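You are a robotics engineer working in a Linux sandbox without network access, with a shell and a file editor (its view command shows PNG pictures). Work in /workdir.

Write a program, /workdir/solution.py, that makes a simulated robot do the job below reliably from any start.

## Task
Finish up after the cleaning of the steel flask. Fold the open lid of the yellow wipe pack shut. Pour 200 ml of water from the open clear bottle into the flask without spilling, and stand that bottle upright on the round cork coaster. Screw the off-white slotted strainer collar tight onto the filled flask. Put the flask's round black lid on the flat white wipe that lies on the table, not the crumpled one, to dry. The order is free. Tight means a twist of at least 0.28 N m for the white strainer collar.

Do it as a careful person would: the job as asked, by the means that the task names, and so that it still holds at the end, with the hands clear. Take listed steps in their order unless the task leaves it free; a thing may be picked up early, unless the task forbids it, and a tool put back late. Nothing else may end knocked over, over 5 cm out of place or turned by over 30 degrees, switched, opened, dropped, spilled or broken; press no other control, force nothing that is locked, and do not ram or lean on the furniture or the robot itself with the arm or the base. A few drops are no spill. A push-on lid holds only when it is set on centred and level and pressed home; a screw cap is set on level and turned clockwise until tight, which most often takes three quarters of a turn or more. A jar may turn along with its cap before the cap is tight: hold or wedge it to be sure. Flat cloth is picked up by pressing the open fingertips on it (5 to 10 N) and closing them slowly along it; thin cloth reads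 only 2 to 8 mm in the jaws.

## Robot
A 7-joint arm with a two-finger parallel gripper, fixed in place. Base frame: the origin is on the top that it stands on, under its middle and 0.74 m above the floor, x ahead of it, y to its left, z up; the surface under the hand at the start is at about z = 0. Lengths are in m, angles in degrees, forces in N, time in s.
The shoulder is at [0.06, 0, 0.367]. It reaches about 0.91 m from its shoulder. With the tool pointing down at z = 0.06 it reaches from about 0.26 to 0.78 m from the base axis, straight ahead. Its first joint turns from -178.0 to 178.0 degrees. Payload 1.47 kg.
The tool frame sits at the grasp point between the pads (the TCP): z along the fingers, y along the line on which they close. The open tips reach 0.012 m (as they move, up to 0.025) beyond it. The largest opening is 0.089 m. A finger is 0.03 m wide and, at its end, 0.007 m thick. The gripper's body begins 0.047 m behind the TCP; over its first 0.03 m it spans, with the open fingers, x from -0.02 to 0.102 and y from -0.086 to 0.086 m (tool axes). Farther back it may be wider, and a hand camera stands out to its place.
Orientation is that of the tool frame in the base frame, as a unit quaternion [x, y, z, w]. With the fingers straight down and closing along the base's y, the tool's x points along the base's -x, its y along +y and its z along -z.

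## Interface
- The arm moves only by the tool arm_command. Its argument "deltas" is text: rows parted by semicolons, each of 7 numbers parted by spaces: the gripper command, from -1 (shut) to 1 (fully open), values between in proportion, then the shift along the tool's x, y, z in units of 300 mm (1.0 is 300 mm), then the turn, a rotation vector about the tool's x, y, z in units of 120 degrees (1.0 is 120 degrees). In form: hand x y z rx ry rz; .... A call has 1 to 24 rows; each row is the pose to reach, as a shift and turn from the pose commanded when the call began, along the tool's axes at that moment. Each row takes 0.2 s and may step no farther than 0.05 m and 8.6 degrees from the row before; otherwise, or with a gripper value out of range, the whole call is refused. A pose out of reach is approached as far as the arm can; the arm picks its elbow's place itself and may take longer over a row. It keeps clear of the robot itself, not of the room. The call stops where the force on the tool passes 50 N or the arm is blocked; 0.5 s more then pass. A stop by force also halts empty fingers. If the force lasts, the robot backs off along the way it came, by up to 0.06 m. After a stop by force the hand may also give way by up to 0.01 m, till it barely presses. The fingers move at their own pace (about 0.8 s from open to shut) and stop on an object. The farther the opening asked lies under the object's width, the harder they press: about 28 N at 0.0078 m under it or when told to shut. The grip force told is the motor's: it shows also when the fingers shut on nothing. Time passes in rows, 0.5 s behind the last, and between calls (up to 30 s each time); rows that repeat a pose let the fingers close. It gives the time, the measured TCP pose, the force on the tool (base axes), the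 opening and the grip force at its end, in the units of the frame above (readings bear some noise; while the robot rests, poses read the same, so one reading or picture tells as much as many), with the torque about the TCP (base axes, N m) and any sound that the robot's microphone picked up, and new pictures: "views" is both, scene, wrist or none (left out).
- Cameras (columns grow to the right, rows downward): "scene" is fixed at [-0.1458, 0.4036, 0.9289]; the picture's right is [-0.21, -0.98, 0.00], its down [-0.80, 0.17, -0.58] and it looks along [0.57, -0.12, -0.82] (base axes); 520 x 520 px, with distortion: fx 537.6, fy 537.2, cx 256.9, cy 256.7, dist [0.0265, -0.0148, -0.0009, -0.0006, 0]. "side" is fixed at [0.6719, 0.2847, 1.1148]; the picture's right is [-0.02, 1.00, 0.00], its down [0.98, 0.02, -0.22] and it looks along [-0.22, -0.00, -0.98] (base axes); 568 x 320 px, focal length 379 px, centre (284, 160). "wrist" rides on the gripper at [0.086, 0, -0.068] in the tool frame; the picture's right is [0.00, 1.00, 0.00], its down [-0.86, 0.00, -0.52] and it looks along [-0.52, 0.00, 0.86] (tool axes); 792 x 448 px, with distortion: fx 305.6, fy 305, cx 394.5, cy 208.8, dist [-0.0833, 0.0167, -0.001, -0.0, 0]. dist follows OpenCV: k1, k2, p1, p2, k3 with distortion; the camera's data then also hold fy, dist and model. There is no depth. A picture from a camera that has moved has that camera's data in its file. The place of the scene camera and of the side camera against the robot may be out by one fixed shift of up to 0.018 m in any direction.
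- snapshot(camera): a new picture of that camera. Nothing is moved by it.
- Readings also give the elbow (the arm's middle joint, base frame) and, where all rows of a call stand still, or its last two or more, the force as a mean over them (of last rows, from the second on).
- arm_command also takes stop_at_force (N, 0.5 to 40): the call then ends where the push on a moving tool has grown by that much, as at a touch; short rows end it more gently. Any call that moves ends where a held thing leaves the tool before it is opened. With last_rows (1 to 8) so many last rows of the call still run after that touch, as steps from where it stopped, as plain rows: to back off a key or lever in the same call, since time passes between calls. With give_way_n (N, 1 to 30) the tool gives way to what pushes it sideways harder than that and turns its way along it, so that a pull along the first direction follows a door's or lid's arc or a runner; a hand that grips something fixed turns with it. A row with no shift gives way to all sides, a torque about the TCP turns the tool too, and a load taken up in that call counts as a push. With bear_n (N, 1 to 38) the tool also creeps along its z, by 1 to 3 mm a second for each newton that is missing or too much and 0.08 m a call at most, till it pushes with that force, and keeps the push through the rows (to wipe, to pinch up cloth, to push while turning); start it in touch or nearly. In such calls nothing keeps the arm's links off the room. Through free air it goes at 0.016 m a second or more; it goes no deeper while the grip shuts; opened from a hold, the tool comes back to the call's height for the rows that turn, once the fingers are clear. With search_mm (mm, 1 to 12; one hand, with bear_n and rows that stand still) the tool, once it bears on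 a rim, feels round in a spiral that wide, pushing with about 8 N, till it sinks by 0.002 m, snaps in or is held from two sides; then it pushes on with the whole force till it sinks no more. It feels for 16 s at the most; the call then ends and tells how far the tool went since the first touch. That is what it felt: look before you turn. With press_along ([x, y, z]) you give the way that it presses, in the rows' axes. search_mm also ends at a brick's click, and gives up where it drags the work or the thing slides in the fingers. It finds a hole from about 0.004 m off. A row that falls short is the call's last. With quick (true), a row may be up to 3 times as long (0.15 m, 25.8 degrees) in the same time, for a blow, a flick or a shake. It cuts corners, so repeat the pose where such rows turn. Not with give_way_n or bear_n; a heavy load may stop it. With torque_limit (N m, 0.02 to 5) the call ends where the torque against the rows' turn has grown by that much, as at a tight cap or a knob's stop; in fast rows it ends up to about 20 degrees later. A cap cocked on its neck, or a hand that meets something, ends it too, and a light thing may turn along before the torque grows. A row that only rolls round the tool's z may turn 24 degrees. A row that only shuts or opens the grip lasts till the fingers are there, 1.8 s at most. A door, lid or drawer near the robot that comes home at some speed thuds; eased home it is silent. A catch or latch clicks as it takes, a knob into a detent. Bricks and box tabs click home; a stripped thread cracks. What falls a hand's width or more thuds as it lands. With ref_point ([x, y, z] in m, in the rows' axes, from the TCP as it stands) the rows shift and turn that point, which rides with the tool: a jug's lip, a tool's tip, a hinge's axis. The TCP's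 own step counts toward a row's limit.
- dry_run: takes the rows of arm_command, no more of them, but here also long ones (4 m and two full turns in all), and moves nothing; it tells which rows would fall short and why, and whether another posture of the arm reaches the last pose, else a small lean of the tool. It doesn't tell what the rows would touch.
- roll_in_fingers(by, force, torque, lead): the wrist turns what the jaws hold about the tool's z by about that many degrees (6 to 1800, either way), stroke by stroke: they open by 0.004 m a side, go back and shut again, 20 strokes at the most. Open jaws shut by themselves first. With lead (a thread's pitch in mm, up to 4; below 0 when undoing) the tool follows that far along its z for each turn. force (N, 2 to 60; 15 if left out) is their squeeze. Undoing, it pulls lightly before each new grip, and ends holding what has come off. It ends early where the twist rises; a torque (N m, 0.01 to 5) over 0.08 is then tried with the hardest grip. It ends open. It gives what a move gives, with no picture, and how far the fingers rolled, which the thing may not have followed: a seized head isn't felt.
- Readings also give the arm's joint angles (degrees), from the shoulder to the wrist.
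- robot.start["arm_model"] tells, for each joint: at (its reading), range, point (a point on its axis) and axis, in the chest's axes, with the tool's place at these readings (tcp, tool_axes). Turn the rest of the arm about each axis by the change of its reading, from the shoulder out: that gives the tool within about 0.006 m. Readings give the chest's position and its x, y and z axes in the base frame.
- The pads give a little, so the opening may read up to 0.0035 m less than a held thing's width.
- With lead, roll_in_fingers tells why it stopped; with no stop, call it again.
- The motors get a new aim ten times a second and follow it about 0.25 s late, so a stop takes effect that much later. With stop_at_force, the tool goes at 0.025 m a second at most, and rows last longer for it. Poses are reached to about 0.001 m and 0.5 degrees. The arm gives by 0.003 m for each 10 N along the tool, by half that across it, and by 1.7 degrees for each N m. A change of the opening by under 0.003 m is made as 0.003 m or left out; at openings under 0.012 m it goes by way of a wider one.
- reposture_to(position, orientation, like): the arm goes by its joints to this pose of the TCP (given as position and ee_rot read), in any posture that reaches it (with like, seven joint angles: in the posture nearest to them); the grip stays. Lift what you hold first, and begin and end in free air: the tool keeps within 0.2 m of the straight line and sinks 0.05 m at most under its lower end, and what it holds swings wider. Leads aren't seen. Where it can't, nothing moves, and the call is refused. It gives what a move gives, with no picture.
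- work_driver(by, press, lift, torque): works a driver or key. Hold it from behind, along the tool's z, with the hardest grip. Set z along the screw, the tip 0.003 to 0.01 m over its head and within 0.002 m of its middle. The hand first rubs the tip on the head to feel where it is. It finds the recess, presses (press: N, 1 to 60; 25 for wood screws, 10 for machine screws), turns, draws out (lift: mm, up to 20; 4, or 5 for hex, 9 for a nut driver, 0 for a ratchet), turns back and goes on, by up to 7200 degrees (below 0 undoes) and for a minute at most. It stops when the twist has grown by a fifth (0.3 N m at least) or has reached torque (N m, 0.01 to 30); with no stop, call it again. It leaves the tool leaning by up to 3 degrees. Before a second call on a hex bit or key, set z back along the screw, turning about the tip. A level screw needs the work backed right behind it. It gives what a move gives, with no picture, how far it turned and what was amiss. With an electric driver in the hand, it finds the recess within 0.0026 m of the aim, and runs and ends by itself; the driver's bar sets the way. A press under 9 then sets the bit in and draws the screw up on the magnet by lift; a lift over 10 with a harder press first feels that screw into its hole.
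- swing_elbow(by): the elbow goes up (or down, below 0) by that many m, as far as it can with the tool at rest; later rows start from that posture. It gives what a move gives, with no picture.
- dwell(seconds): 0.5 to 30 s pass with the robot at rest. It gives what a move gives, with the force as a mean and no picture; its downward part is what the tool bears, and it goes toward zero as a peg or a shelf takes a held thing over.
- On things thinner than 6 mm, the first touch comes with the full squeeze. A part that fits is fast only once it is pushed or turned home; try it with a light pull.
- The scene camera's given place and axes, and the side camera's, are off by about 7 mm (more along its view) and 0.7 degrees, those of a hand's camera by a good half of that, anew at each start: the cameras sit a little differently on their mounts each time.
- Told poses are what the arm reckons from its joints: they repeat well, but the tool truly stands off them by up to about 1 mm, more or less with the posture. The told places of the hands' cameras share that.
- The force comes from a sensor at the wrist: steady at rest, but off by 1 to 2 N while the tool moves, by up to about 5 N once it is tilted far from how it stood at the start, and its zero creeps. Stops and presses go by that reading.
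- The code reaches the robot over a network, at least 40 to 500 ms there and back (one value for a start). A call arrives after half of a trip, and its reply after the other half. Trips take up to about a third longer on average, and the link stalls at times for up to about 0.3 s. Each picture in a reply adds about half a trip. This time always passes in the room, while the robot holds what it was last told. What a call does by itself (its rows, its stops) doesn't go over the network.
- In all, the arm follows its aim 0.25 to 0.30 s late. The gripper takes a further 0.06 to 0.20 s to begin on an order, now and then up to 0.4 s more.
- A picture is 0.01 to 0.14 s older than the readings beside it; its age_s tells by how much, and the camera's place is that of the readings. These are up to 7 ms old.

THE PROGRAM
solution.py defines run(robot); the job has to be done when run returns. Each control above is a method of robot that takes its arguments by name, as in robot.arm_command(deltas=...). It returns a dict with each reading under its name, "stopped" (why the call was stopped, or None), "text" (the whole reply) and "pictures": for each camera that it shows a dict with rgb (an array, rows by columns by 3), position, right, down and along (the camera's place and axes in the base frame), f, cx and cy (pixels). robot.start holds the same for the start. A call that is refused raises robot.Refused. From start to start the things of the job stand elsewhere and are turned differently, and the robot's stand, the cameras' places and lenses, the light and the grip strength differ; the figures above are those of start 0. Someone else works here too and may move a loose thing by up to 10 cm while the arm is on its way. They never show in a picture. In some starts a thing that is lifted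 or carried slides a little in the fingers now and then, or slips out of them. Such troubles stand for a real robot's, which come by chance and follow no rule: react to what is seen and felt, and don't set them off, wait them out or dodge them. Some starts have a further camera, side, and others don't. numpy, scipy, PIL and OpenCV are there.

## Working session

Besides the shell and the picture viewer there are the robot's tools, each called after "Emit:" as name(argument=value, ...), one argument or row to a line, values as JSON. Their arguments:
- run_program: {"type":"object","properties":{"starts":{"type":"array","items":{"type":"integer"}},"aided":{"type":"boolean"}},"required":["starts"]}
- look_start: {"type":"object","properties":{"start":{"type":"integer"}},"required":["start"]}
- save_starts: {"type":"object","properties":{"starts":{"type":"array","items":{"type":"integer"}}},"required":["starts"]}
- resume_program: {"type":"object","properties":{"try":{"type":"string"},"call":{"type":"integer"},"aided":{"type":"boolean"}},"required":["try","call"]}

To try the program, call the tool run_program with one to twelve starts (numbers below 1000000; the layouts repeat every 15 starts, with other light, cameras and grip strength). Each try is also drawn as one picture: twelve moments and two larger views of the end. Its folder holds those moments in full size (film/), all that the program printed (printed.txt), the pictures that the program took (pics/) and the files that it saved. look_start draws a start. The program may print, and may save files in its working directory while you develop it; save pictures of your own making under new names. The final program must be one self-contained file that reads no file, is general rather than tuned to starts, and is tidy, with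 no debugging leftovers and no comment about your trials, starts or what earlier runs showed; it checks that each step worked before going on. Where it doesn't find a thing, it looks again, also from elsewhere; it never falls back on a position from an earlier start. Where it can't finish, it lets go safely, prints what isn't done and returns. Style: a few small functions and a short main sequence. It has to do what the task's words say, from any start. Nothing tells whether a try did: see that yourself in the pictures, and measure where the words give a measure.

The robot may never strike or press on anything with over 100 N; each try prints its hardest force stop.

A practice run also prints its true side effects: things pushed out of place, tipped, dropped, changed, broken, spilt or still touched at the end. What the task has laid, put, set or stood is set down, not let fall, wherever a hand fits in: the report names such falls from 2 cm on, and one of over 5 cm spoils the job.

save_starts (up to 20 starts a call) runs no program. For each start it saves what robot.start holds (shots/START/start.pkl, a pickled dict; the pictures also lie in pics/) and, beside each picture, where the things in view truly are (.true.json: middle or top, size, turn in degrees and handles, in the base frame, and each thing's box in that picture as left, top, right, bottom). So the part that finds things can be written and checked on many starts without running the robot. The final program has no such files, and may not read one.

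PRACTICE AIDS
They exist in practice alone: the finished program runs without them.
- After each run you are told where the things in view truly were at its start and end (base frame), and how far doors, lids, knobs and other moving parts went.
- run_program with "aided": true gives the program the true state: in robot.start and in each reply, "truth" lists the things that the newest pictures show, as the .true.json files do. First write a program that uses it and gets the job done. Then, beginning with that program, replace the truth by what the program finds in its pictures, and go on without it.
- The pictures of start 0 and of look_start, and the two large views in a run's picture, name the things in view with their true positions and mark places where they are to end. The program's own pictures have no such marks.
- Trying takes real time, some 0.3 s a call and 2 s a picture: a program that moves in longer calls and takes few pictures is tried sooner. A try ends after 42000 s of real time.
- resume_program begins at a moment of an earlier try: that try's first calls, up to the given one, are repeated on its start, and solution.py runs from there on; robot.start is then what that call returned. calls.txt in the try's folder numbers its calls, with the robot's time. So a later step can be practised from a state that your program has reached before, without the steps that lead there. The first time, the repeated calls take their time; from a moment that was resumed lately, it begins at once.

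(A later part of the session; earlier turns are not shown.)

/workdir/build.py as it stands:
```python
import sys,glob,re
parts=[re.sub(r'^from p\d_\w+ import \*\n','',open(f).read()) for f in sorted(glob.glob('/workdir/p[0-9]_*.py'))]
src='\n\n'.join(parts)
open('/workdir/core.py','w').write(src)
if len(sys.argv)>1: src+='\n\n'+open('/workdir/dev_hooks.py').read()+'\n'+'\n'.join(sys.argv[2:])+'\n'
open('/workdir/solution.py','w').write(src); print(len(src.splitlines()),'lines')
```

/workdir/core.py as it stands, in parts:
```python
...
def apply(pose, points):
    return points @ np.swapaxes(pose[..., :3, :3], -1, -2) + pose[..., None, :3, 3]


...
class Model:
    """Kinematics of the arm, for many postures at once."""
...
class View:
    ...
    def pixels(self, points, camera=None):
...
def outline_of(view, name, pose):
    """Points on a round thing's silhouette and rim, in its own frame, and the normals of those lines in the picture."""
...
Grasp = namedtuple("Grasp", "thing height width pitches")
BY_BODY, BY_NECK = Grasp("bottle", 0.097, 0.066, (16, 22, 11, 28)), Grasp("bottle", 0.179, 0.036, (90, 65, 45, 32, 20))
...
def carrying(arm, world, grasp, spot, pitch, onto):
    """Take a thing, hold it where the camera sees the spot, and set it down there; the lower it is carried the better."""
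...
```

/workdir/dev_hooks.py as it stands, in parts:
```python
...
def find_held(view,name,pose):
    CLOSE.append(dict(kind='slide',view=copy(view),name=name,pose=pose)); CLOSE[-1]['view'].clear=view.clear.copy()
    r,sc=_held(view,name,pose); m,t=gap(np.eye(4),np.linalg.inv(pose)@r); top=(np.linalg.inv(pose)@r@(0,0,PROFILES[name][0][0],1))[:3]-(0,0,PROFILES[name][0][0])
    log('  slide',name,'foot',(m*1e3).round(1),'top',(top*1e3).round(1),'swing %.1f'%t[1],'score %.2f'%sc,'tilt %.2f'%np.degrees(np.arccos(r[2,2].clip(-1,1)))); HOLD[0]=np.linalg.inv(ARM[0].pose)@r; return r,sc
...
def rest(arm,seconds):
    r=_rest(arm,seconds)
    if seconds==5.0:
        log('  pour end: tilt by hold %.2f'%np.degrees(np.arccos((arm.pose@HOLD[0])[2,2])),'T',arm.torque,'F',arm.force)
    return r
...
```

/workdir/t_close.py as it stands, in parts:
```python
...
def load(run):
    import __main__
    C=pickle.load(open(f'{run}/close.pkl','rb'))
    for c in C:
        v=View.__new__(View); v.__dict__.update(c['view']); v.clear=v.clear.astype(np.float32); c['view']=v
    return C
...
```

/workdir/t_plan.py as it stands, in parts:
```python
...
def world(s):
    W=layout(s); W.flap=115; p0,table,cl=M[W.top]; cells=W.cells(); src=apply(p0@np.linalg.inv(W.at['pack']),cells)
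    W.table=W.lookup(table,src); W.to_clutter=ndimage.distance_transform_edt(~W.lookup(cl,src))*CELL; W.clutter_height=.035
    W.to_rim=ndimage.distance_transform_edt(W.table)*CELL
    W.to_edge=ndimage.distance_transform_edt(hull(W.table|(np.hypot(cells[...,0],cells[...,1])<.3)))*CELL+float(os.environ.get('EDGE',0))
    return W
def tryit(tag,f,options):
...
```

```bash
cd /workdir && mkdir -p old/v030 && cp p?_*.py old/v030/
grep -v "  find\|  pack\|press" runs/030_start68/log.txt | cut -c1-250 | sed -n '14,52p' | grep -v "touch True"; for s in 71 76 80 82 83; do echo "== $s"; grep "plan n\|TIP\|pour end\|slide\|reply\|took" runs/030_start$s/log.txt | awk '{ $1="";$2=""; printf "%s;", $0}' | sed 's/  */ /g; s/slide //g; s/foot \[[^]]*\]//g; s/ q \[[^]]*\] real [0-9]*//g; s/TIP from [0-9.]* to//g; s/pour end: tilt by hold/END/g; s/[TF] \[[^]]*\]//g; s/plan n [0-9]*//g' | cut -c1-1100; echo; done
```

```text
  400 #223 WEIGHT 353.6
  400 #223 TIP from 353.6 to 151.6 tilt 90.34 twist 75
  404 #225   took bottle w 0.0649 ff 27.7
  422 #231   slide bottle foot [ 0.9 -0.8 -1.2] top [-1.  -0.8 -1.2] swing -0.6 score 0.34 tilt 44.56
  432 #236   slide bottle foot [-1.   0.8 -0.3] top [ 0.3  0.8 -0.3] swing 0.4 score 0.36 tilt 74.37
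  436 #239   slide bottle foot [0.  0.  0.1] top [0.1 0.  0.1] swing 0.0 score 0.37 tilt 74.37
  449 #243   slide bottle foot [ 0.3  0.2 -0.3] top [-0.3  0.2 -0.3] swing -0.2 score 0.37 tilt 88.73
  458 #245   pour end: tilt by hold 90.69 T [0.05 0.03 0.12] F [ 1.23 -0.58 -1.59]
  482 #254   slide bottle foot [ 0.7 -1.1  1.4] top [-0.8 -1.1  1.4] swing -0.5 score 0.33 tilt 0.98
  607 #333 WEIGHT 150.6
  656 #364 seen {'bottle': [0.4366, 0.316], 'capped bottle': [0.5354, 0.4613], 'coaster': [0.8089, 0.4339], 'collar': [0.61, 0.3297], 'cup': [0.7734, 0.3153], 'flask': [0.6656, 0.4114], 'lid': [0.5057, 0.1552], 'pack': [0.6561, 0.0867], 'wipe': [0.31
  656 #364 STEP stand the bottle on the coaster
  689 #365 plan n 461 cost 8.0 pitch 32 h 0.18 q [ 12. -12. -10.  98.  51.  97. -90.] real 3298
  703 #372   took bottle w 0.0328 ff 27.8
  721 #378   reply None stopped in row 15: the held thing left the tool; the commanded pose is now the measured one F [ 0.3 -1.1 -1. ] w 0.0 
  721 #378 TROUBLE the thing slipped out of the fingers ['bottle_to_coaster:1223', 'carry:1102', 'go:387']
  774 #410 seen {'bottle': [0.7007, 0.3557], 'capped bottle': [0.5354, 0.4613], 'coaster': [0.8087, 0.434], 'collar': [0.6091, 0.3302], 'cup': [0.7738, 0.315], 'flask': [0.6656, 0.4115], 'lid': [0.5057, 0.1553], 'pack': [0.656, 0.0867], 'wipe': [0.31
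  774 #410 STEP stand the bottle on the coaster
  774 #410 TROUBLE found no clear way ['bottle_to_coaster:1223', 'carry:1092', 'cheapest:325']
  837 #442 seen {'bottle': [0.7008, 0.3557], 'capped bottle': [0.5354, 0.4613], 'coaster': [0.8085, 0.434], 'collar': [0.6088, 0.3297], 'cup': [0.7734, 0.3159], 'flask': [0.6657, 0.4118], 'lid': [0.5056, 0.1554], 'pack': [0.6561, 0.0868], 'wipe': [0.
  837 #442 STEP stand the bottle on the coaster
  837 #442 TROUBLE found no clear way ['bottle_to_coaster:1223', 'carry:1092', 'cheapest:325']
  899 #474 seen {'bottle': [0.7008, 0.3557], 'capped bottle': [0.5355, 0.461], 'coaster': [0.8086, 0.4338], 'collar': [0.6087, 0.3295], 'cup': [0.7735, 0.3155], 'flask': [0.6656, 0.4114], 'lid': [0.5056, 0.1552], 'pack': [0.6561, 0.0866], 'wipe': [0.
  899 #474 STEP stand the bottle on the coaster
  899 #474 TROUBLE found no clear way ['bottle_to_coaster:1223', 'carry:1092', 'cheapest:325']
  962 #506 seen {'bottle': [0.7008, 0.3558], 'capped bottle': [0.5355, 0.4611], 'coaster': [0.8085, 0.4338], 'collar': [0.6089, 0.3297], 'cup': [0.7738, 0.315], 'flask': [0.6656, 0.4114], 'lid': [0.5057, 0.1552], 'pack': [0.6562, 0.0866], 'wipe': [0.
  962 #506 STEP stand the bottle on the coaster
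  962 #506 TROUBLE found no clear way ['bottle_to_coaster:1223', 'carry:1092', 'cheapest:325']
 1023 #538 seen {'bottle': [0.7009, 0.3558], 'capped bottle': [0.5356, 0.4612], 'coaster': [0.8086, 0.4338], 'collar': [0.6094, 0.3305], 'cup': [0.7738, 0.315], 'flask': [0.6657, 0.4117], 'lid': [0.5057, 0.1554], 'pack': [0.6561, 0.0868], 'wipe': [0.
 1023 #538 STEP put the black lid on the flat wipe
 1035 #539 plan n 475 cost 1.9 pitch 90 h 0.02 q [  22.   -7.    2.   76.   -2.  108. -142.] real 3780
 1049 #546   took lid w 0.0724 ff 27.9
== 71
  cost 0.4 pitch 89; reply click None  w 0.0;  cost 5.5 pitch 16;  178.7 tilt 88.58 twist 76; took bottle w 0.0636 ff 27.6; bottle  top [-0.1 -0. -0.7] swing 0.2 score 0.43 tilt 45.08; bottle  top [-0. 0. -0.1] swing 0.2 score 0.44 tilt 71.65; bottle  top [0.1 0.1 0.1] swing -0.0 score 0.45 tilt 72.22; bottle  top [ 0.1 -0.2 -0.1] swing -0.0 score 0.41 tilt 86.77; END 88.66  ; bottle  top [ 1.7 -0.7 0.3] swing 0.7 score 0.38 tilt 0.96;  cost 2.4 pitch 90 h 0.07; took bottle w 0.0357 ff 27.5;  cost 2.1 pitch 90 h 0.02; took lid w 0.0725 ff 27.8;  cost 3.3 pitch 80 h 0.07; took collar w 0.0619 ff 27.6; collar  top [-0.3 -0.1 0.8] swing -0.4 score 0.52 tilt 0.54;  cost 0.7 pitch 90; reply None stopped in row 5: the torque grew by the amount asked; the commanded pose is now the measured one  w 0.0888;

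== 76
  cost 2.2 pitch 71; reply click None  w 0.0;  cost 2.0 pitch 16;  87.6 tilt 95.49 twist 75; took bottle w 0.0631 ff 25.1; bottle  top [ 4.1 0.5 -1.5] swing 1.3 score 0.37 tilt 45.46; bottle  top [ 0.5 -0.5 -0.3] swing -0.0 score 0.35 tilt 78.43; bottle  top [-0.3 0.2 -0.1] swing 0.0 score 0.35 tilt 78.26; bottle  top [-1.5 0.2 -1. ] swing -0.6 score 0.28 tilt 93.64; END 95.32  ; bottle  top [ 1.3 -0.1 1.3] swing 0.3 score 0.36 tilt 0.92;  cost 4.6 pitch 45 h 0.06; took bottle w 0.0356 ff 26.2;  cost 1.7 pitch 90 h 0.02; took lid w 0.0728 ff 25.7;  cost 3.3 pitch 90 h 0.07; took collar w 0.0631 ff 25.7; collar  top [-0.6 -0.1 -0. ] swing 0.2 score 0.44 tilt 0.53;  cost 0.9 pitch 90; reply None stopped in row 3: the torque grew by the amount asked; the commanded pose is now the measured one  w 0.0889;

== 80
  cost 0.7 pitch 87; reply click None  w 0.0;  cost 4.2 pitch 16;  77.4 tilt 96.66 twist 74; took bottle w 0.0644 ff 26.4; bottle  top [ 2.6 0.4 -0.9] swing 1.0 score 0.43 tilt 45.02; bottle  top [ 0.5 0.2 -0.1] swing 0.2 score 0.38 tilt 79.07; bottle  top [-0.4 -0.3 -0.4] swing -0.1 score 0.40 tilt 79.06; bottle  top [-0.3 -0. -0. ] swing -0.2 score 0.37 tilt 94.81; END 97.00  ; bottle  top [-0. -0.2 1. ] swing -0.3 score 0.43 tilt 0.59;  cost 4.2 pitch 45 h 0.10; took bottle w 0.0352 ff 27.5;  cost 3.2 pitch 86 h 0.08; took lid w 0.0724 ff 27.5;  cost 1.8 pitch 90 h 0.07; took collar w 0.0632 ff 27.6; collar  top [0.1 0.2 0. ] swing -0.3 score 0.50 tilt 0.09;  cost 0.6 pitch 90; reply None stopped in row 4: the torque grew by the amount asked; the commanded pose is now the measured one  w 0.0888;

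== 82
  cost 2.4 pitch 70; reply click None  w 0.0;  cost 2.7 pitch 16;  104.2 tilt 93.98 twist -74; took bottle w 0.0651 ff 26.9; bottle  top [ 4.6 -0.7 -1. ] swing -0.4 score 0.47 tilt 44.72; bottle  top [-0.2 0.3 -0.3] swing -0.2 score 0.48 tilt 77.26; bottle  top [ 0.4 -0.1 0.1] swing 0.1 score 0.49 tilt 77.51; bottle  top [-0.5 -0. 0. ] swing -0.1 score 0.43 tilt 92.77; END 93.72  ; bottle  top [1.1 0.6 1. ] swing 0.6 score 0.39 tilt 0.38;  cost 5.8 pitch 32 h 0.06; took bottle w 0.0353 ff 27.3;  cost 1.3 pitch 90 h 0.02; took lid w 0.0728 ff 27.9;  cost 0.3 pitch 20 h 0.02; took flask w 0.0633 ff 27.4;  cost 1.7 pitch 80 h 0.07; took collar w 0.0623 ff 27.9; collar  top [-1. -0.4 -0.6] swing 0.1 score 0.43 tilt 0.14;  cost 1.0 pitch 90; reply None stopped in row 3: the torque grew by the amount asked; the commanded pose is now the measured one  w 0.0889;  cost 0.3 pitch 20 h 0.02; took closed flask w 0.0644 ff 26.6;

== 83
  cost 2.3 pitch 70; reply click None  w 0.0;  cost 2.2 pitch 16;  152.3 tilt 90.28 twist 74; took bottle w 0.064 ff 27.6; bottle  top [ 2.2 -0.2 -0.5] swing -0.3 score 0.34 tilt 44.73; bottle  top [ 0. 0.6 -0.2] swing -0.0 score 0.34 tilt 74.23; bottle  top [ 0. 0.1 -0.1] swing -0.0 score 0.36 tilt 74.22; bottle  top [-0.2 -0.3 -0.3] swing -0.0 score 0.33 tilt 88.73; END 90.31  ; bottle  top [-0.3 -0.8 0.6] swing 0.1 score 0.32 tilt 0.30;  cost 8.4 pitch 32 h 0.18; took bottle w 0.0353 ff 27.6;  cost 1.8 pitch 90 h 0.02; took lid w 0.0725 ff 27.8;  cost 1.4 pitch 20 h 0.08; took flask w 0.064 ff 27.8;  cost 2.5 pitch 90 h 0.07; took collar w 0.0632 ff 27.5; collar  top [ 0.4 -0.5 -0.2] swing -0.0 score 0.49 tilt 0.34;  cost 0.9 pitch 90; reply None stopped in row 5: the torque grew by the amount asked; the commanded pose is now the measured one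  w 0.0888;  cost 0.4 pitch 20 h 0.03; took closed flask w 0.0645 ff 27.6;
```

```bash
cd /workdir
cat > t_pc.py <<'E'
from t_plan import *
G=Grasp("bottle",0.12,0.066,(36,28,20))
for s in map(int,sys.argv[1:]):
    W=world(s); W.flap=0; a=types.SimpleNamespace(model=Model(pickle.load(open(f'shots/{s}/start.pkl','rb')))); print(s,end=': ')
    tryit('body',lambda p:carrying(a,W,G,W['coaster'][:3,3]+.006*Z,p,None),G.pitches)
    tryit('neck',lambda p:carrying(a,W,BY_NECK,W['coaster'][:3,3]+.006*Z,p,None),BY_NECK.pitches); print()
E
(python3 t_pc.py 0 1 2 3 4 5 6 7 > v/plan_a.txt 2>&1 &) ; timeout 500 python3 t_pc.py 8 9 10 11 12 13 14 > v/plan_b.txt 2>&1; sleep 30; cat v/plan_a.txt; echo; cat v/plan_b.txt; cat t_close.py
```

```text
0: body 36:321c3.2h0.17 28:283c4.1h0.13 20:363c5.8h0.20 13s | neck 90:319c1.5h0.07 6s | 
1: body 36:451c4.9h0.22 28:F90 20:384c3.9h0.19 17s | neck 90:F90 65:F90 45:478c3.5h0.06 32:424c5.9h0.11 20:466c6.2h0.20 28s | 
2: body 36:F90 28:F90 20:455c4.5h0.02 15s | neck 90:F90 65:F90 45:F90 32:F90 20:465c5.0h0.02 22s | 
3: body 36:365c1.8h0.08 5s | neck 90:443c1.4h0.05 7s | 
4: body 36:376c3.2h0.12 28:409c4.6h0.23 20:393c5.8h0.18 11s | neck 90:288c2.7h0.09 5s | 
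5: body 36:254c3.5h0.08 28:247c4.8h0.09 20:265c7.9h0.25 14s | neck 90:95c5.2h0.15 65:225c3.8h0.12 45:258c4.1h0.12 32:223c4.8h0.06 20:207c5.6h0.11 27s | 
6: body 36:438c3.5h0.06 28:368c6.2h0.22 20:F90 16s | neck 90:F90 65:F90 45:458c2.8h0.06 13s | 
8: body 36:F90 28:F47 20:F47 19s | neck 90:F90 65:F90 45:F90 32:464c7.4h0.11 20:343c9.2h0.25 28s | 
9: body 36:456c2.4h0.11 5s | neck 90:F90 65:F90 45:F90 32:422c3.3h0.06 20:480c3.7h0.04 23s | 
10: body 36:410c3.7h0.19 28:477c4.8h0.25 20:397c5.5h0.24 14s | neck 90:F90 65:F90 45:455c3.4h0.06 32:463c5.4h0.09 20:391c5.7h0.15 23s | 
11: body 36:325c3.6h0.03 28:331c4.1h0.06 20:320c5.4h0.11 11s | neck 90:303c2.3h0.07 6s | 
12: body 36:296c2.2h0.10 5s | neck 90:380c1.4h0.07 6s | 
13: body 36:F90 28:F90 20:F90 12s | neck 90:114c5.6h0.04 65:172c2.8h0.04 12s | 
14: body 36:350c3.9h0.21 28:363c4.2h0.23 20:420c4.5h0.17 13s | neck 90:308c2.2h0.07 5s | 
import pickle,sys
from p6_moves import *
def load(run):
    import __main__
    C=pickle.load(open(f'{run}/close.pkl','rb'))
    for c in C:
        v=View.__new__(View); v.__dict__.update(c['view']); v.clear=v.clear.astype(np.float32); c['view']=v
    return C
def draw(c,pose=None):
    v=c['view']; img=v.rgb.copy(); img[v.clear==0]//=2; pose=c['pose'] if pose is None else pose
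    for h,rs in CIRCLES.get(c['name'],{}).items():
        for r in rs:
            a=np.linspace(0,6.28,40); P=apply(pose,np.stack([r*np.cos(a),r*np.sin(a),0*a+h],1))
            for p in v.pixels(P): cv2.circle(img,tuple(np.int32(p.round()).tolist()),1,(0,255,0),-1)
    return img[...,::-1]
if __name__=='__main__':
    C=load(sys.argv[1]); 
    if len(sys.argv)==2: print([(i,c['kind'][0],c['name']) for i,c in enumerate(C)])
    else:
        I=[draw(C[int(i)]) for i in sys.argv[2:]]; I+=[0*I[0]]*(len(I)%2)
        cv2.imwrite('v/close.png',np.vstack([np.hstack(I[k:k+2]) for k in range(0,len(I),2)]))
```

```bash
cd /workdir && cat > t_h2.py <<'E'
import sys,glob
from t_close import *
I=[]
for run,k in (('030_start76',3),('030_start76',1),('030_start83',3),('030_start83',4)):
    c=[c for c in load('runs/'+run) if c['kind']=='slide'][k]; v=c['view']; p,s=find_held(v,c['name'],c['pose'])
    P,N=outline_of(v,c['name'],p); img=v.rgb.copy()
    for q in v.pixels(apply(p,P)): cv2.circle(img,tuple(np.int32(q.round()).tolist()),1,(0,255,0),-1)
    print(run,k,'%.2f'%s,len(P)); I.append(img[:,100:700,::-1])
cv2.imwrite('v/a.png',np.vstack([np.hstack(I[:2]),np.hstack(I[2:])]))
E
python3 t_h2.py; for r in runs/030_start*; do echo -n "${r: -2}: "; grep "slide" $r/log.txt | sed 's/.*score \([0-9.]*\).*/\1/' | tr '\n' ' '; echo; done
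```

```text
030_start76 3 0.28 186
030_start76 1 0.35 187
030_start83 3 0.33 187
030_start83 4 0.32 187
68: 0.34 0.36 0.37 0.37 0.33 
71: 0.43 0.44 0.45 0.41 0.38 0.52 
76: 0.37 0.35 0.35 0.28 0.36 0.44 
78: 0.38 0.38 0.39 0.35 0.37 0.57 
79: 0.41 0.38 0.38 0.37 0.39 0.52 
80: 0.43 0.38 0.40 0.37 0.43 0.50 
82: 0.47 0.48 0.49 0.43 0.39 0.43 
83: 0.34 0.34 0.36 0.33 0.32 0.49 
87: 0.41 0.40 0.39 0.41 0.41 0.48 
89: 0.45 0.47 0.48 0.44 0.42 0.51 
```

View /workdir/v/a.png

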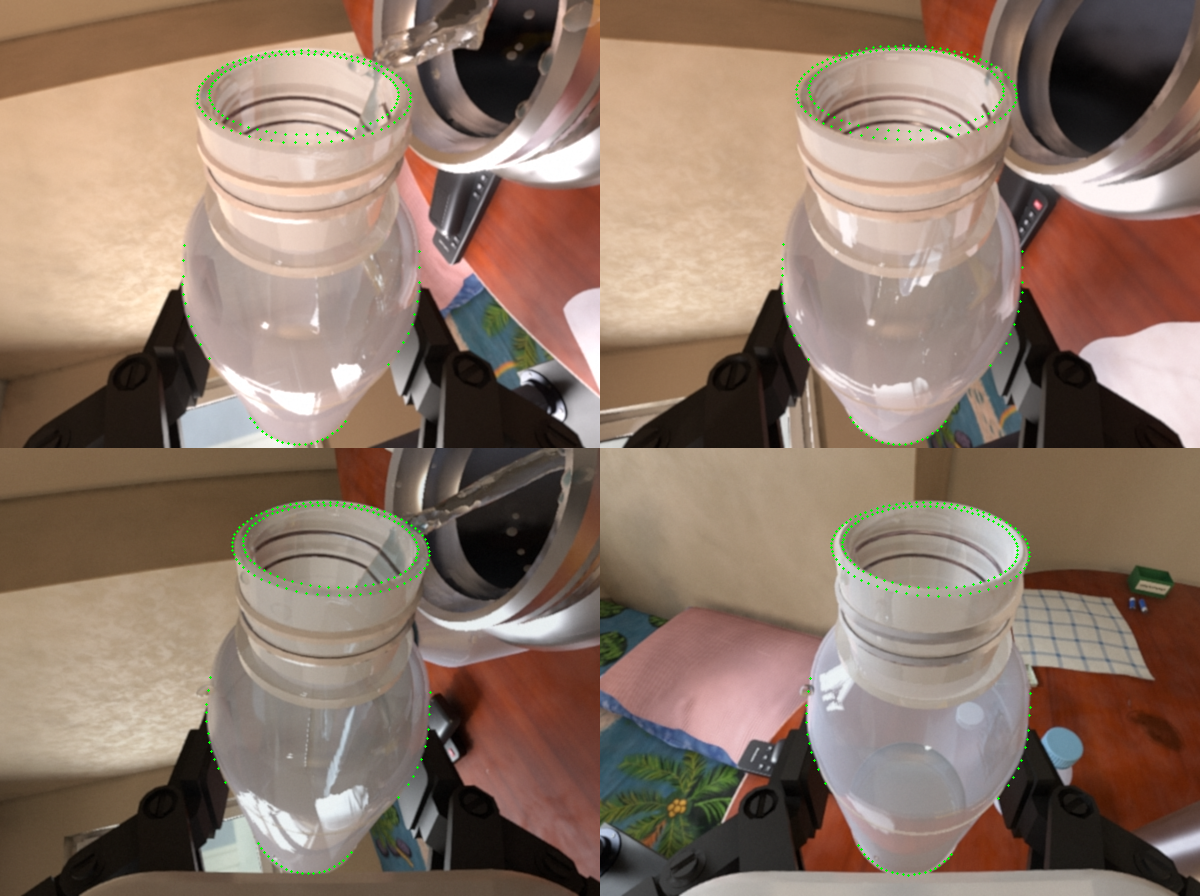

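```bash
cd /workdir && wc -l p*.py dev_hooks.py build.py && cat p1_motion.py p2_plan.py
```

```text
  146 p1_motion.py
  179 p2_plan.py
   92 p3_arm.py
  160 p4_see.py
  238 p5_find.py
  160 p6_moves.py
  368 p7_job.py
   12 plate.py
   18 plot.py
   71 dev_hooks.py
    6 build.py
 1450 total
from collections import namedtuple
from contextlib import suppress
from copy import copy
from itertools import combinations, product

import cv2
import numpy as np
from scipy import ndimage
from scipy.optimize import least_squares
from scipy.signal import fftconvolve
from scipy.spatial.transform import Rotation

X, Y, Z = np.eye(3)
FULL_OPEN = 0.0888
RNG = np.random.default_rng(1)


class Trouble(Exception):
    """A step did not go as planned."""


# ---------------------------------------------------------------- poses (4 x 4, in batches)

def shift(x=0.0, y=0.0, z=0.0):
    x, y, z = np.broadcast_arrays(x, y, z)
    pose = np.tile(np.eye(4), x.shape + (1, 1))
    pose[..., :3, 3] = np.stack([x, y, z], -1)
    return pose


def spin(axis, degrees):
    vector = np.asarray(axis) * np.radians(degrees)[..., None]
    pose = np.tile(np.eye(4), vector.shape[:-1] + (1, 1))
    pose[..., :3, :3] = Rotation.from_rotvec(vector.reshape(-1, 3)).as_matrix().reshape(vector.shape + (3,))
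    return pose


def aim(heading, pitch, roll=0.0):
    """The fingers point along heading, pitch degrees below level; roll 0 has the camera on top."""
    return spin(Z, heading) @ spin(Y, 90.0 + pitch) @ spin(Z, 180.0 + roll)


def gap(a, b):
    """Shift and rotation vector (degrees) from pose a to pose b, in the base's axes."""
    turn = b[..., :3, :3] @ np.swapaxes(a[..., :3, :3], -1, -2)
    return b[..., :3, 3] - a[..., :3, 3], Rotation.from_matrix(turn).as_rotvec(degrees=True)


def between(a, b, share):
    move, turn = gap(a, b)
    pose = spin(turn, share) @ a
    pose[..., :3, 3] = a[..., :3, 3] + move * share
    return pose


def steps_between(a, b, length, angle):
    move, turn = gap(a, b)
    longest = max(np.linalg.norm(move, axis=-1).max() / length, np.linalg.norm(turn, axis=-1).max() / angle)
    return max(1, int(np.ceil(longest)))


def apply(pose, points):
    return points @ np.swapaxes(pose[..., :3, :3], -1, -2) + pose[..., None, :3, 3]


def bearing(point):
    """The direction from the arm's first joint to a point."""
    return np.degrees(np.arctan2(point[..., 1], point[..., 0] - 0.06))


# ---------------------------------------------------------------- the arm's model

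def hand_balls(width):
    """Balls (x, y, z, radius; tool frame) that cover the hand; the first twelve are the fingers."""
    tip = finger_tip(width)
    fingers = [(x, width / 2 + 0.0035, tip - back, 0.0065) for x in (-0.009, 0.009) for back in (0.0065, 0.02)]
    fingers += [(0, width / 2 + 0.008, tip - 0.04, 0.016), (0, width / 2 + 0.022, -0.06, 0.021)]
    sides = [(0, 0.032, -0.07, 0.027), (0, 0.024, -0.11, 0.04), (0, 0.05, -0.147, 0.017)]
    middle = [(0, 0, -0.07, 0.026), (0.086, 0, -0.072, 0.024), (0.055, 0, -0.095, 0.015),
              (-0.034, 0, -0.085, 0.034), (0, 0, -0.15, 0.046), (0, 0, -0.19, 0.047), (0, 0, -0.24, 0.052)]
    mirror = np.array([1, -1, 1, 1])
    return np.vstack([fingers, fingers * mirror, sides, sides * mirror, middle])


def finger_tip(width):
    """How far the fingertips reach beyond the TCP at this opening."""
    return 0.025 - 0.013 * (width / FULL_OPEN) ** 2


class Model:
    """Kinematics of the arm, for many postures at once."""

    def __init__(self, start):
        model, chest = start["arm_model"], np.array(start["chest position"])
        self.at = np.radians(model["at"])
        self.limits = np.radians(np.clip(model["range"], [[-168]] * 3 + [[8], [-168], [-85], [-168]],
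                                         [[168], [112], [168], [168], [168], [140], [168]]))
        self.points = np.array(model["point"]) + chest
        self.axes = np.array(model["axis"]) / np.linalg.norm(model["axis"], axis=1, keepdims=True)
        self.tool = shift(*(np.array(model["tcp"]) + chest))
        self.tool[:3, :3] = Rotation.from_matrix(np.transpose(model["tool_axes"])).as_matrix()

    def forward(self, q):
        """The tool's pose, and a point on each joint's axis and that axis."""
        pose, points, axes = np.tile(np.eye(4), (len(q), 1, 1)), [], []
        for point, axis, angle in zip(self.points, self.axes, np.degrees(q - self.at).T):
            points.append(pose[:, :3, :3] @ point + pose[:, :3, 3])
            axes.append(pose[:, :3, :3] @ axis)
            pose = pose @ (shift(*point) @ spin(axis, angle) @ shift(*-point))
        return pose @ self.tool, np.stack(points, 1), np.stack(axes, 1)

    def track(self, q, goal, rounds=2, pull=0.0):
        """Least joint motion toward goal, as the arm does it; pull draws the elbow upright."""
        for _ in range(rounds):
            pose, points, axes = self.forward(q)
            move, turn = gap(pose, goal)
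            jac = np.concatenate([np.cross(axes, pose[:, None, :3, 3] - points), 0.3 * axes], 2)
            wish = -pull * q * np.eye(7)[2]
            error = np.hstack([move, 0.3 * np.radians(turn)]) - np.einsum("nji,nj->ni", jac, wish)
            effort = np.linalg.solve(np.swapaxes(jac, 1, 2) @ jac + 1e-4 * np.eye(6), error[..., None])
            step = (jac @ effort)[..., 0] + wish
            step /= np.maximum(1.0, np.abs(step).max(1, keepdims=True) / 0.4)
            q = np.clip(q + step, *self.limits.T)
        return q

    def postures(self, goal):
        """For each goal, one posture that may reach it, with the elbow about upright."""
        q = np.tile(np.radians([0.0, 10, 0, 100, 0, 50, 0]), (len(goal), 1))
        q[:, 0] = np.radians(bearing(goal[:, :3, 3]))
        q[:, 4] = RNG.choice([0, 0, -1.3, 1.3, -2.5, 2.5], len(goal))
        q[:, 6] = RNG.choice([0, 0, -1.5, 1.5, -2.5, 2.5], len(goal))
        return self.track(self.track(q, goal, 22, pull=0.3), goal, 5)

    def balls(self, q, width):
        """The tool's pose, and centres and radii of balls that cover the hand and the arm."""
        pose, points, axes = self.forward(q)
        hand = hand_balls(width)
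        wrist, elbow, shoulder = points[:, 5], points[:, 3], points[:, 1]
        links = [(wrist + side * axes[:, 5], 0.052) for side in (-0.025, 0.025)]
        links += [(wrist - back * axes[:, 4], 0.055) for back in (0.06, 0.12, 0.18, 0.24, 0.3)]
        links += [(wrist - back * axes[:, 4] - 0.05 * axes[:, 5], 0.042) for back in (0.0, 0.06, 0.12)]
        links += [(wrist - 0.28 * axes[:, 4] - 0.07 * axes[:, 3], 0.05)]
        links += [(elbow + side * axes[:, 3], 0.065) for side in (0.0, -0.06)]
        links += [(shoulder + 0.17 * axes[:, 2], 0.07)]
        centres = np.concatenate([apply(pose, hand[:, :3]), np.stack([c for c, _ in links], 1)], 1)
        return pose, centres, np.append(hand[:, 3], [radius for _, radius in links])
from p1_motion import *
# ---------------------------------------------------------------- what stands where

# Round things as stacks of (radius, top) cylinders.
SHAPES = {
    "flask": [(0.033, 0.198), (0.027, 0.213)],
    "closed flask": [(0.033, 0.24)],
    "bottle": [(0.035, 0.14), (0.029, 0.153), (0.02, 0.179)],
    "capped bottle": [(0.031, 0.145), (0.02, 0.167)],
    "collar": [(0.032, 0.037)],
    "lid": [(0.037, 0.025)],
    "cup": [(0.038, 0.052)],
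}
PACK_HEIGHT, HINGE_BACK, HINGE_HEIGHT, FLAP_LENGTH = 0.051, 0.028, 0.049, 0.061
# The robot's own mast, base plate and column as (x, y, radius, top).
STAND = [(-0.095, 0.165, 0.05, 2.0)] + [(x, y, 0.085, 0.1) for x in (-0.07, 0.07) for y in (-0.065, 0.04, 0.15)]
COLUMN = (0.06, 0.0, 0.085, 0.45)
CELL, MAP_ORIGIN, MAP_SIZE = 0.004, np.array([-0.5, -1.0]), (450, 500)


class World:
    """The table top, the poses of the things on it (a thing's frame is under its middle), and the job's state."""

    def __init__(self, top):
        self.top, self.at, self.seen, self.laid = top, {}, set(), set()
        self.middle = self.flask_home = self.flap = self.full_weight = None
        self.poured = self.twist = 0.0
        self.from_base = np.linalg.norm(self.cells()[..., :2], axis=-1)
        self.clutter_height, self.to_clutter = 0.25, np.maximum(0, 0.3 - self.from_base)
        self.to_edge, self.to_rim, self.wipe = np.ones(MAP_SIZE), np.ones(MAP_SIZE), np.zeros(MAP_SIZE, bool)

    def __getitem__(self, name):
        if name not in self.seen:
            raise Trouble(f"the {name} was not found")
        return self.at[name]

    def cells(self, height=0.0):
        x, y = np.mgrid[:MAP_SIZE[0], :MAP_SIZE[1]] * CELL + MAP_ORIGIN[:, None, None] + CELL / 2
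        return np.stack([x, y, 0 * x + self.top + height], -1)

    def around(self, point, radius):
        return np.linalg.norm((self.cells() - point)[..., :2], axis=-1) < radius

    def note(self, name, pose):
        """Take note of a thing; the flask is there either closed or apart from its collar."""
        self.at[name] = pose
        self.seen.add(name)
        for other in {"closed flask": ["flask", "collar"], "flask": ["closed flask"]}.get(name, []):
            self.at.pop(other, None)
            self.seen.discard(other)

    def may_show(self, name):
        return name in self.at if name == "closed flask" else not (name in ("flask", "collar") and "closed flask" in self.seen)

    def flask(self):
        return "closed flask" if "closed flask" in self.at else "flask"

    def posts(self, skip):
        posts = [(*self.at[name][:2, 3], radius, self.at[name][2, 3] + top)
                 for name, shape in SHAPES.items() if name in self.at and name not in skip for radius, top in shape]
        if "pack" in self.at and "pack" not in skip:
            parts = [(x, y, 0.04, PACK_HEIGHT) for x in (-0.028, 0.028) for y in (-0.078, -0.026, 0.026, 0.078)]
            parts += [(-0.044, y, 0.02, 0.11) for y in (-0.03, 0.0, 0.03) if self.flap]
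            posts += [(*(self.at["pack"] @ (x, y, 0, 1))[:2], radius, self.top + top) for x, y, radius, top in parts]
        return np.array(posts + STAND + [COLUMN])

    def lookup(self, grid, points):
        cell = np.clip(((points[..., :2] - MAP_ORIGIN) / CELL).astype(int), 0, np.array(MAP_SIZE) - 1)
        return grid[cell[..., 0], cell[..., 1]]

    def distances(self, points, skip):
        """From each point to each standing thing; the last is the robot's column."""
        posts = self.posts(skip)
        side = np.hypot(points[..., :1] - posts[:, 0], points[..., 1:2] - posts[:, 1]) - posts[:, 2]
        return np.hypot(np.maximum(side, 0), np.maximum(points[..., 2:] - posts[:, 3], 0))

    def over_clutter(self, points):
        return np.hypot(self.lookup(self.to_clutter, points), np.maximum(points[..., 2] - self.top - self.clutter_height, 0))

    def room(self, centres, radii, skip):
        """The least free space round the arm's balls."""
        each = self.distances(centres, skip)
        each[:, -3:, -1] = 1.0
        height = centres[..., 2] - self.top
        height[:, :12] += 0.012
        free = np.minimum.reduce([each.min(-1), self.over_clutter(centres), height, self.lookup(self.to_edge, centres)]) - radii
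        return free.min(1)

    def room_for_load(self, points, skip):
        return np.minimum(self.distances(points, skip).min(-1), self.over_clutter(points) + 0.01).min(1)


def skin(name):
    """Points on the surface of a round thing, in its own frame."""
    rings, foot = [], 0.0
    for radius, top in SHAPES[name]:
        rings += [(radius, z) for z in np.linspace(foot, top, int((top - foot) / 0.04) + 2)]
        foot = top
    return np.array([(r * np.cos(a), r * np.sin(a), z) for r, z in rings for a in np.arange(10) * np.pi / 5])


def clear_swing(model, world, start, goal):
    """The postures, a detour if need be and the goal, through which the arm swings clear of everything."""
    detour = np.linspace(0, 0.8, 120)[:, None] * RNG.normal(size=(120, 7))
    via = np.clip((start + goal) / 2 + detour, *model.limits.T)
    path = np.concatenate([np.linspace(start, via, 12), np.linspace(via, goal, 12)])
    free = world.room(*model.balls(path.reshape(-1, 7), FULL_OPEN)[1:], ()).reshape(24, -1)
    clear = free.min(0) > min(0.04, free[[0, -1], 0].min() - 0.005)
    if not clear.any():
        raise Trouble("found no clear swing")
    return [goal] if clear[0] else [via[clear.argmax()], goal]


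class Plans:
    """A batch of candidate motions, followed as the arm would follow them and weeded out as they grow."""

    def __init__(self, model, world, q, **notes):
        self.model, self.world = model, world
        self.notes = dict(q=q, first_q=q, pose=model.forward(q)[0], cost=np.zeros(len(q)), **notes)

    def __len__(self):
        return len(self["q"])

    def __getitem__(self, key):
        return self.notes[key]

    def __setitem__(self, key, value):
        self.notes[key] = value

    def keep(self, chosen):
        self.notes = {key: value[chosen] for key, value in self.notes.items()}
        if not len(self):
            raise Trouble("found no clear way")
        return self

    def branch(self, total):
        """Go on with many copies of the cheaper plans."""
        return self.keep(np.resize(np.argsort(self["cost"])[:total // 4], total))

    def draw(self, low, high):
        return RNG.uniform(low, high, len(self))

    def go(self, label, goal, width, skip=(), load=None, onto=None):
        """Add a straight move. All may come near the things in skip; the load, held as self["hold"], near onto too."""
        self["from"], self[label] = self["pose"], np.broadcast_to(goal, self["pose"].shape)
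        self["tightest"] = np.ones(len(self))
        steps = steps_between(self["from"], self[label], 0.03, 7.0)
        for step in range(1, steps + 1):
            wanted = between(self["from"], self[label], step / steps)
            q = self.model.track(self["q"], wanted)
            pose, centres, radii = self.model.balls(q, width)
            free = self.world.room(centres, radii, (*skip, load))
            if load:
                free = np.minimum(free, self.world.room_for_load(apply(pose @ self["hold"], skin(load)), (*skip, load, onto)))
            move, turn = gap(pose, wanted)
            stride = np.linalg.norm(q - self["q"], axis=1)
            self["cost"] = self["cost"] + 0.1 * stride + 0.5 * stride ** 2
            self["q"], self["tightest"] = q, np.minimum(self["tightest"], free)
            self.keep((free > 0.005) & (np.linalg.norm(move, axis=1) < 0.001) & (np.linalg.norm(turn, axis=1) < 0.5))
        near_limit = np.minimum(self["q"] - self.model.limits[:, 0], self.model.limits[:, 1] - self["q"]).min(1)
        self["cost"] = self["cost"] + 2.0 * np.maximum(0, 1 - self["tightest"] / 0.035) ** 2 + np.maximum(0, 0.25 - near_limit)
        self["pose"] = self[label]
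        return self

    def best(self, rank=0):
        return {key: value[np.argsort(self["cost"])[rank]] for key, value in self.notes.items()}


def cheapest(planner, options):
    """The best of the planner's batches for the options, which are tried in turn till one is cheap."""
    found = []
    for option in options:
        with suppress(Trouble):
            found.append(planner(option))
            if found[-1]["cost"].min() < 2.5 + 0.5 * len(found):
                break
    if not found:
        raise Trouble("found no clear way")
    return min(found, key=lambda plans: plans["cost"].min())
```

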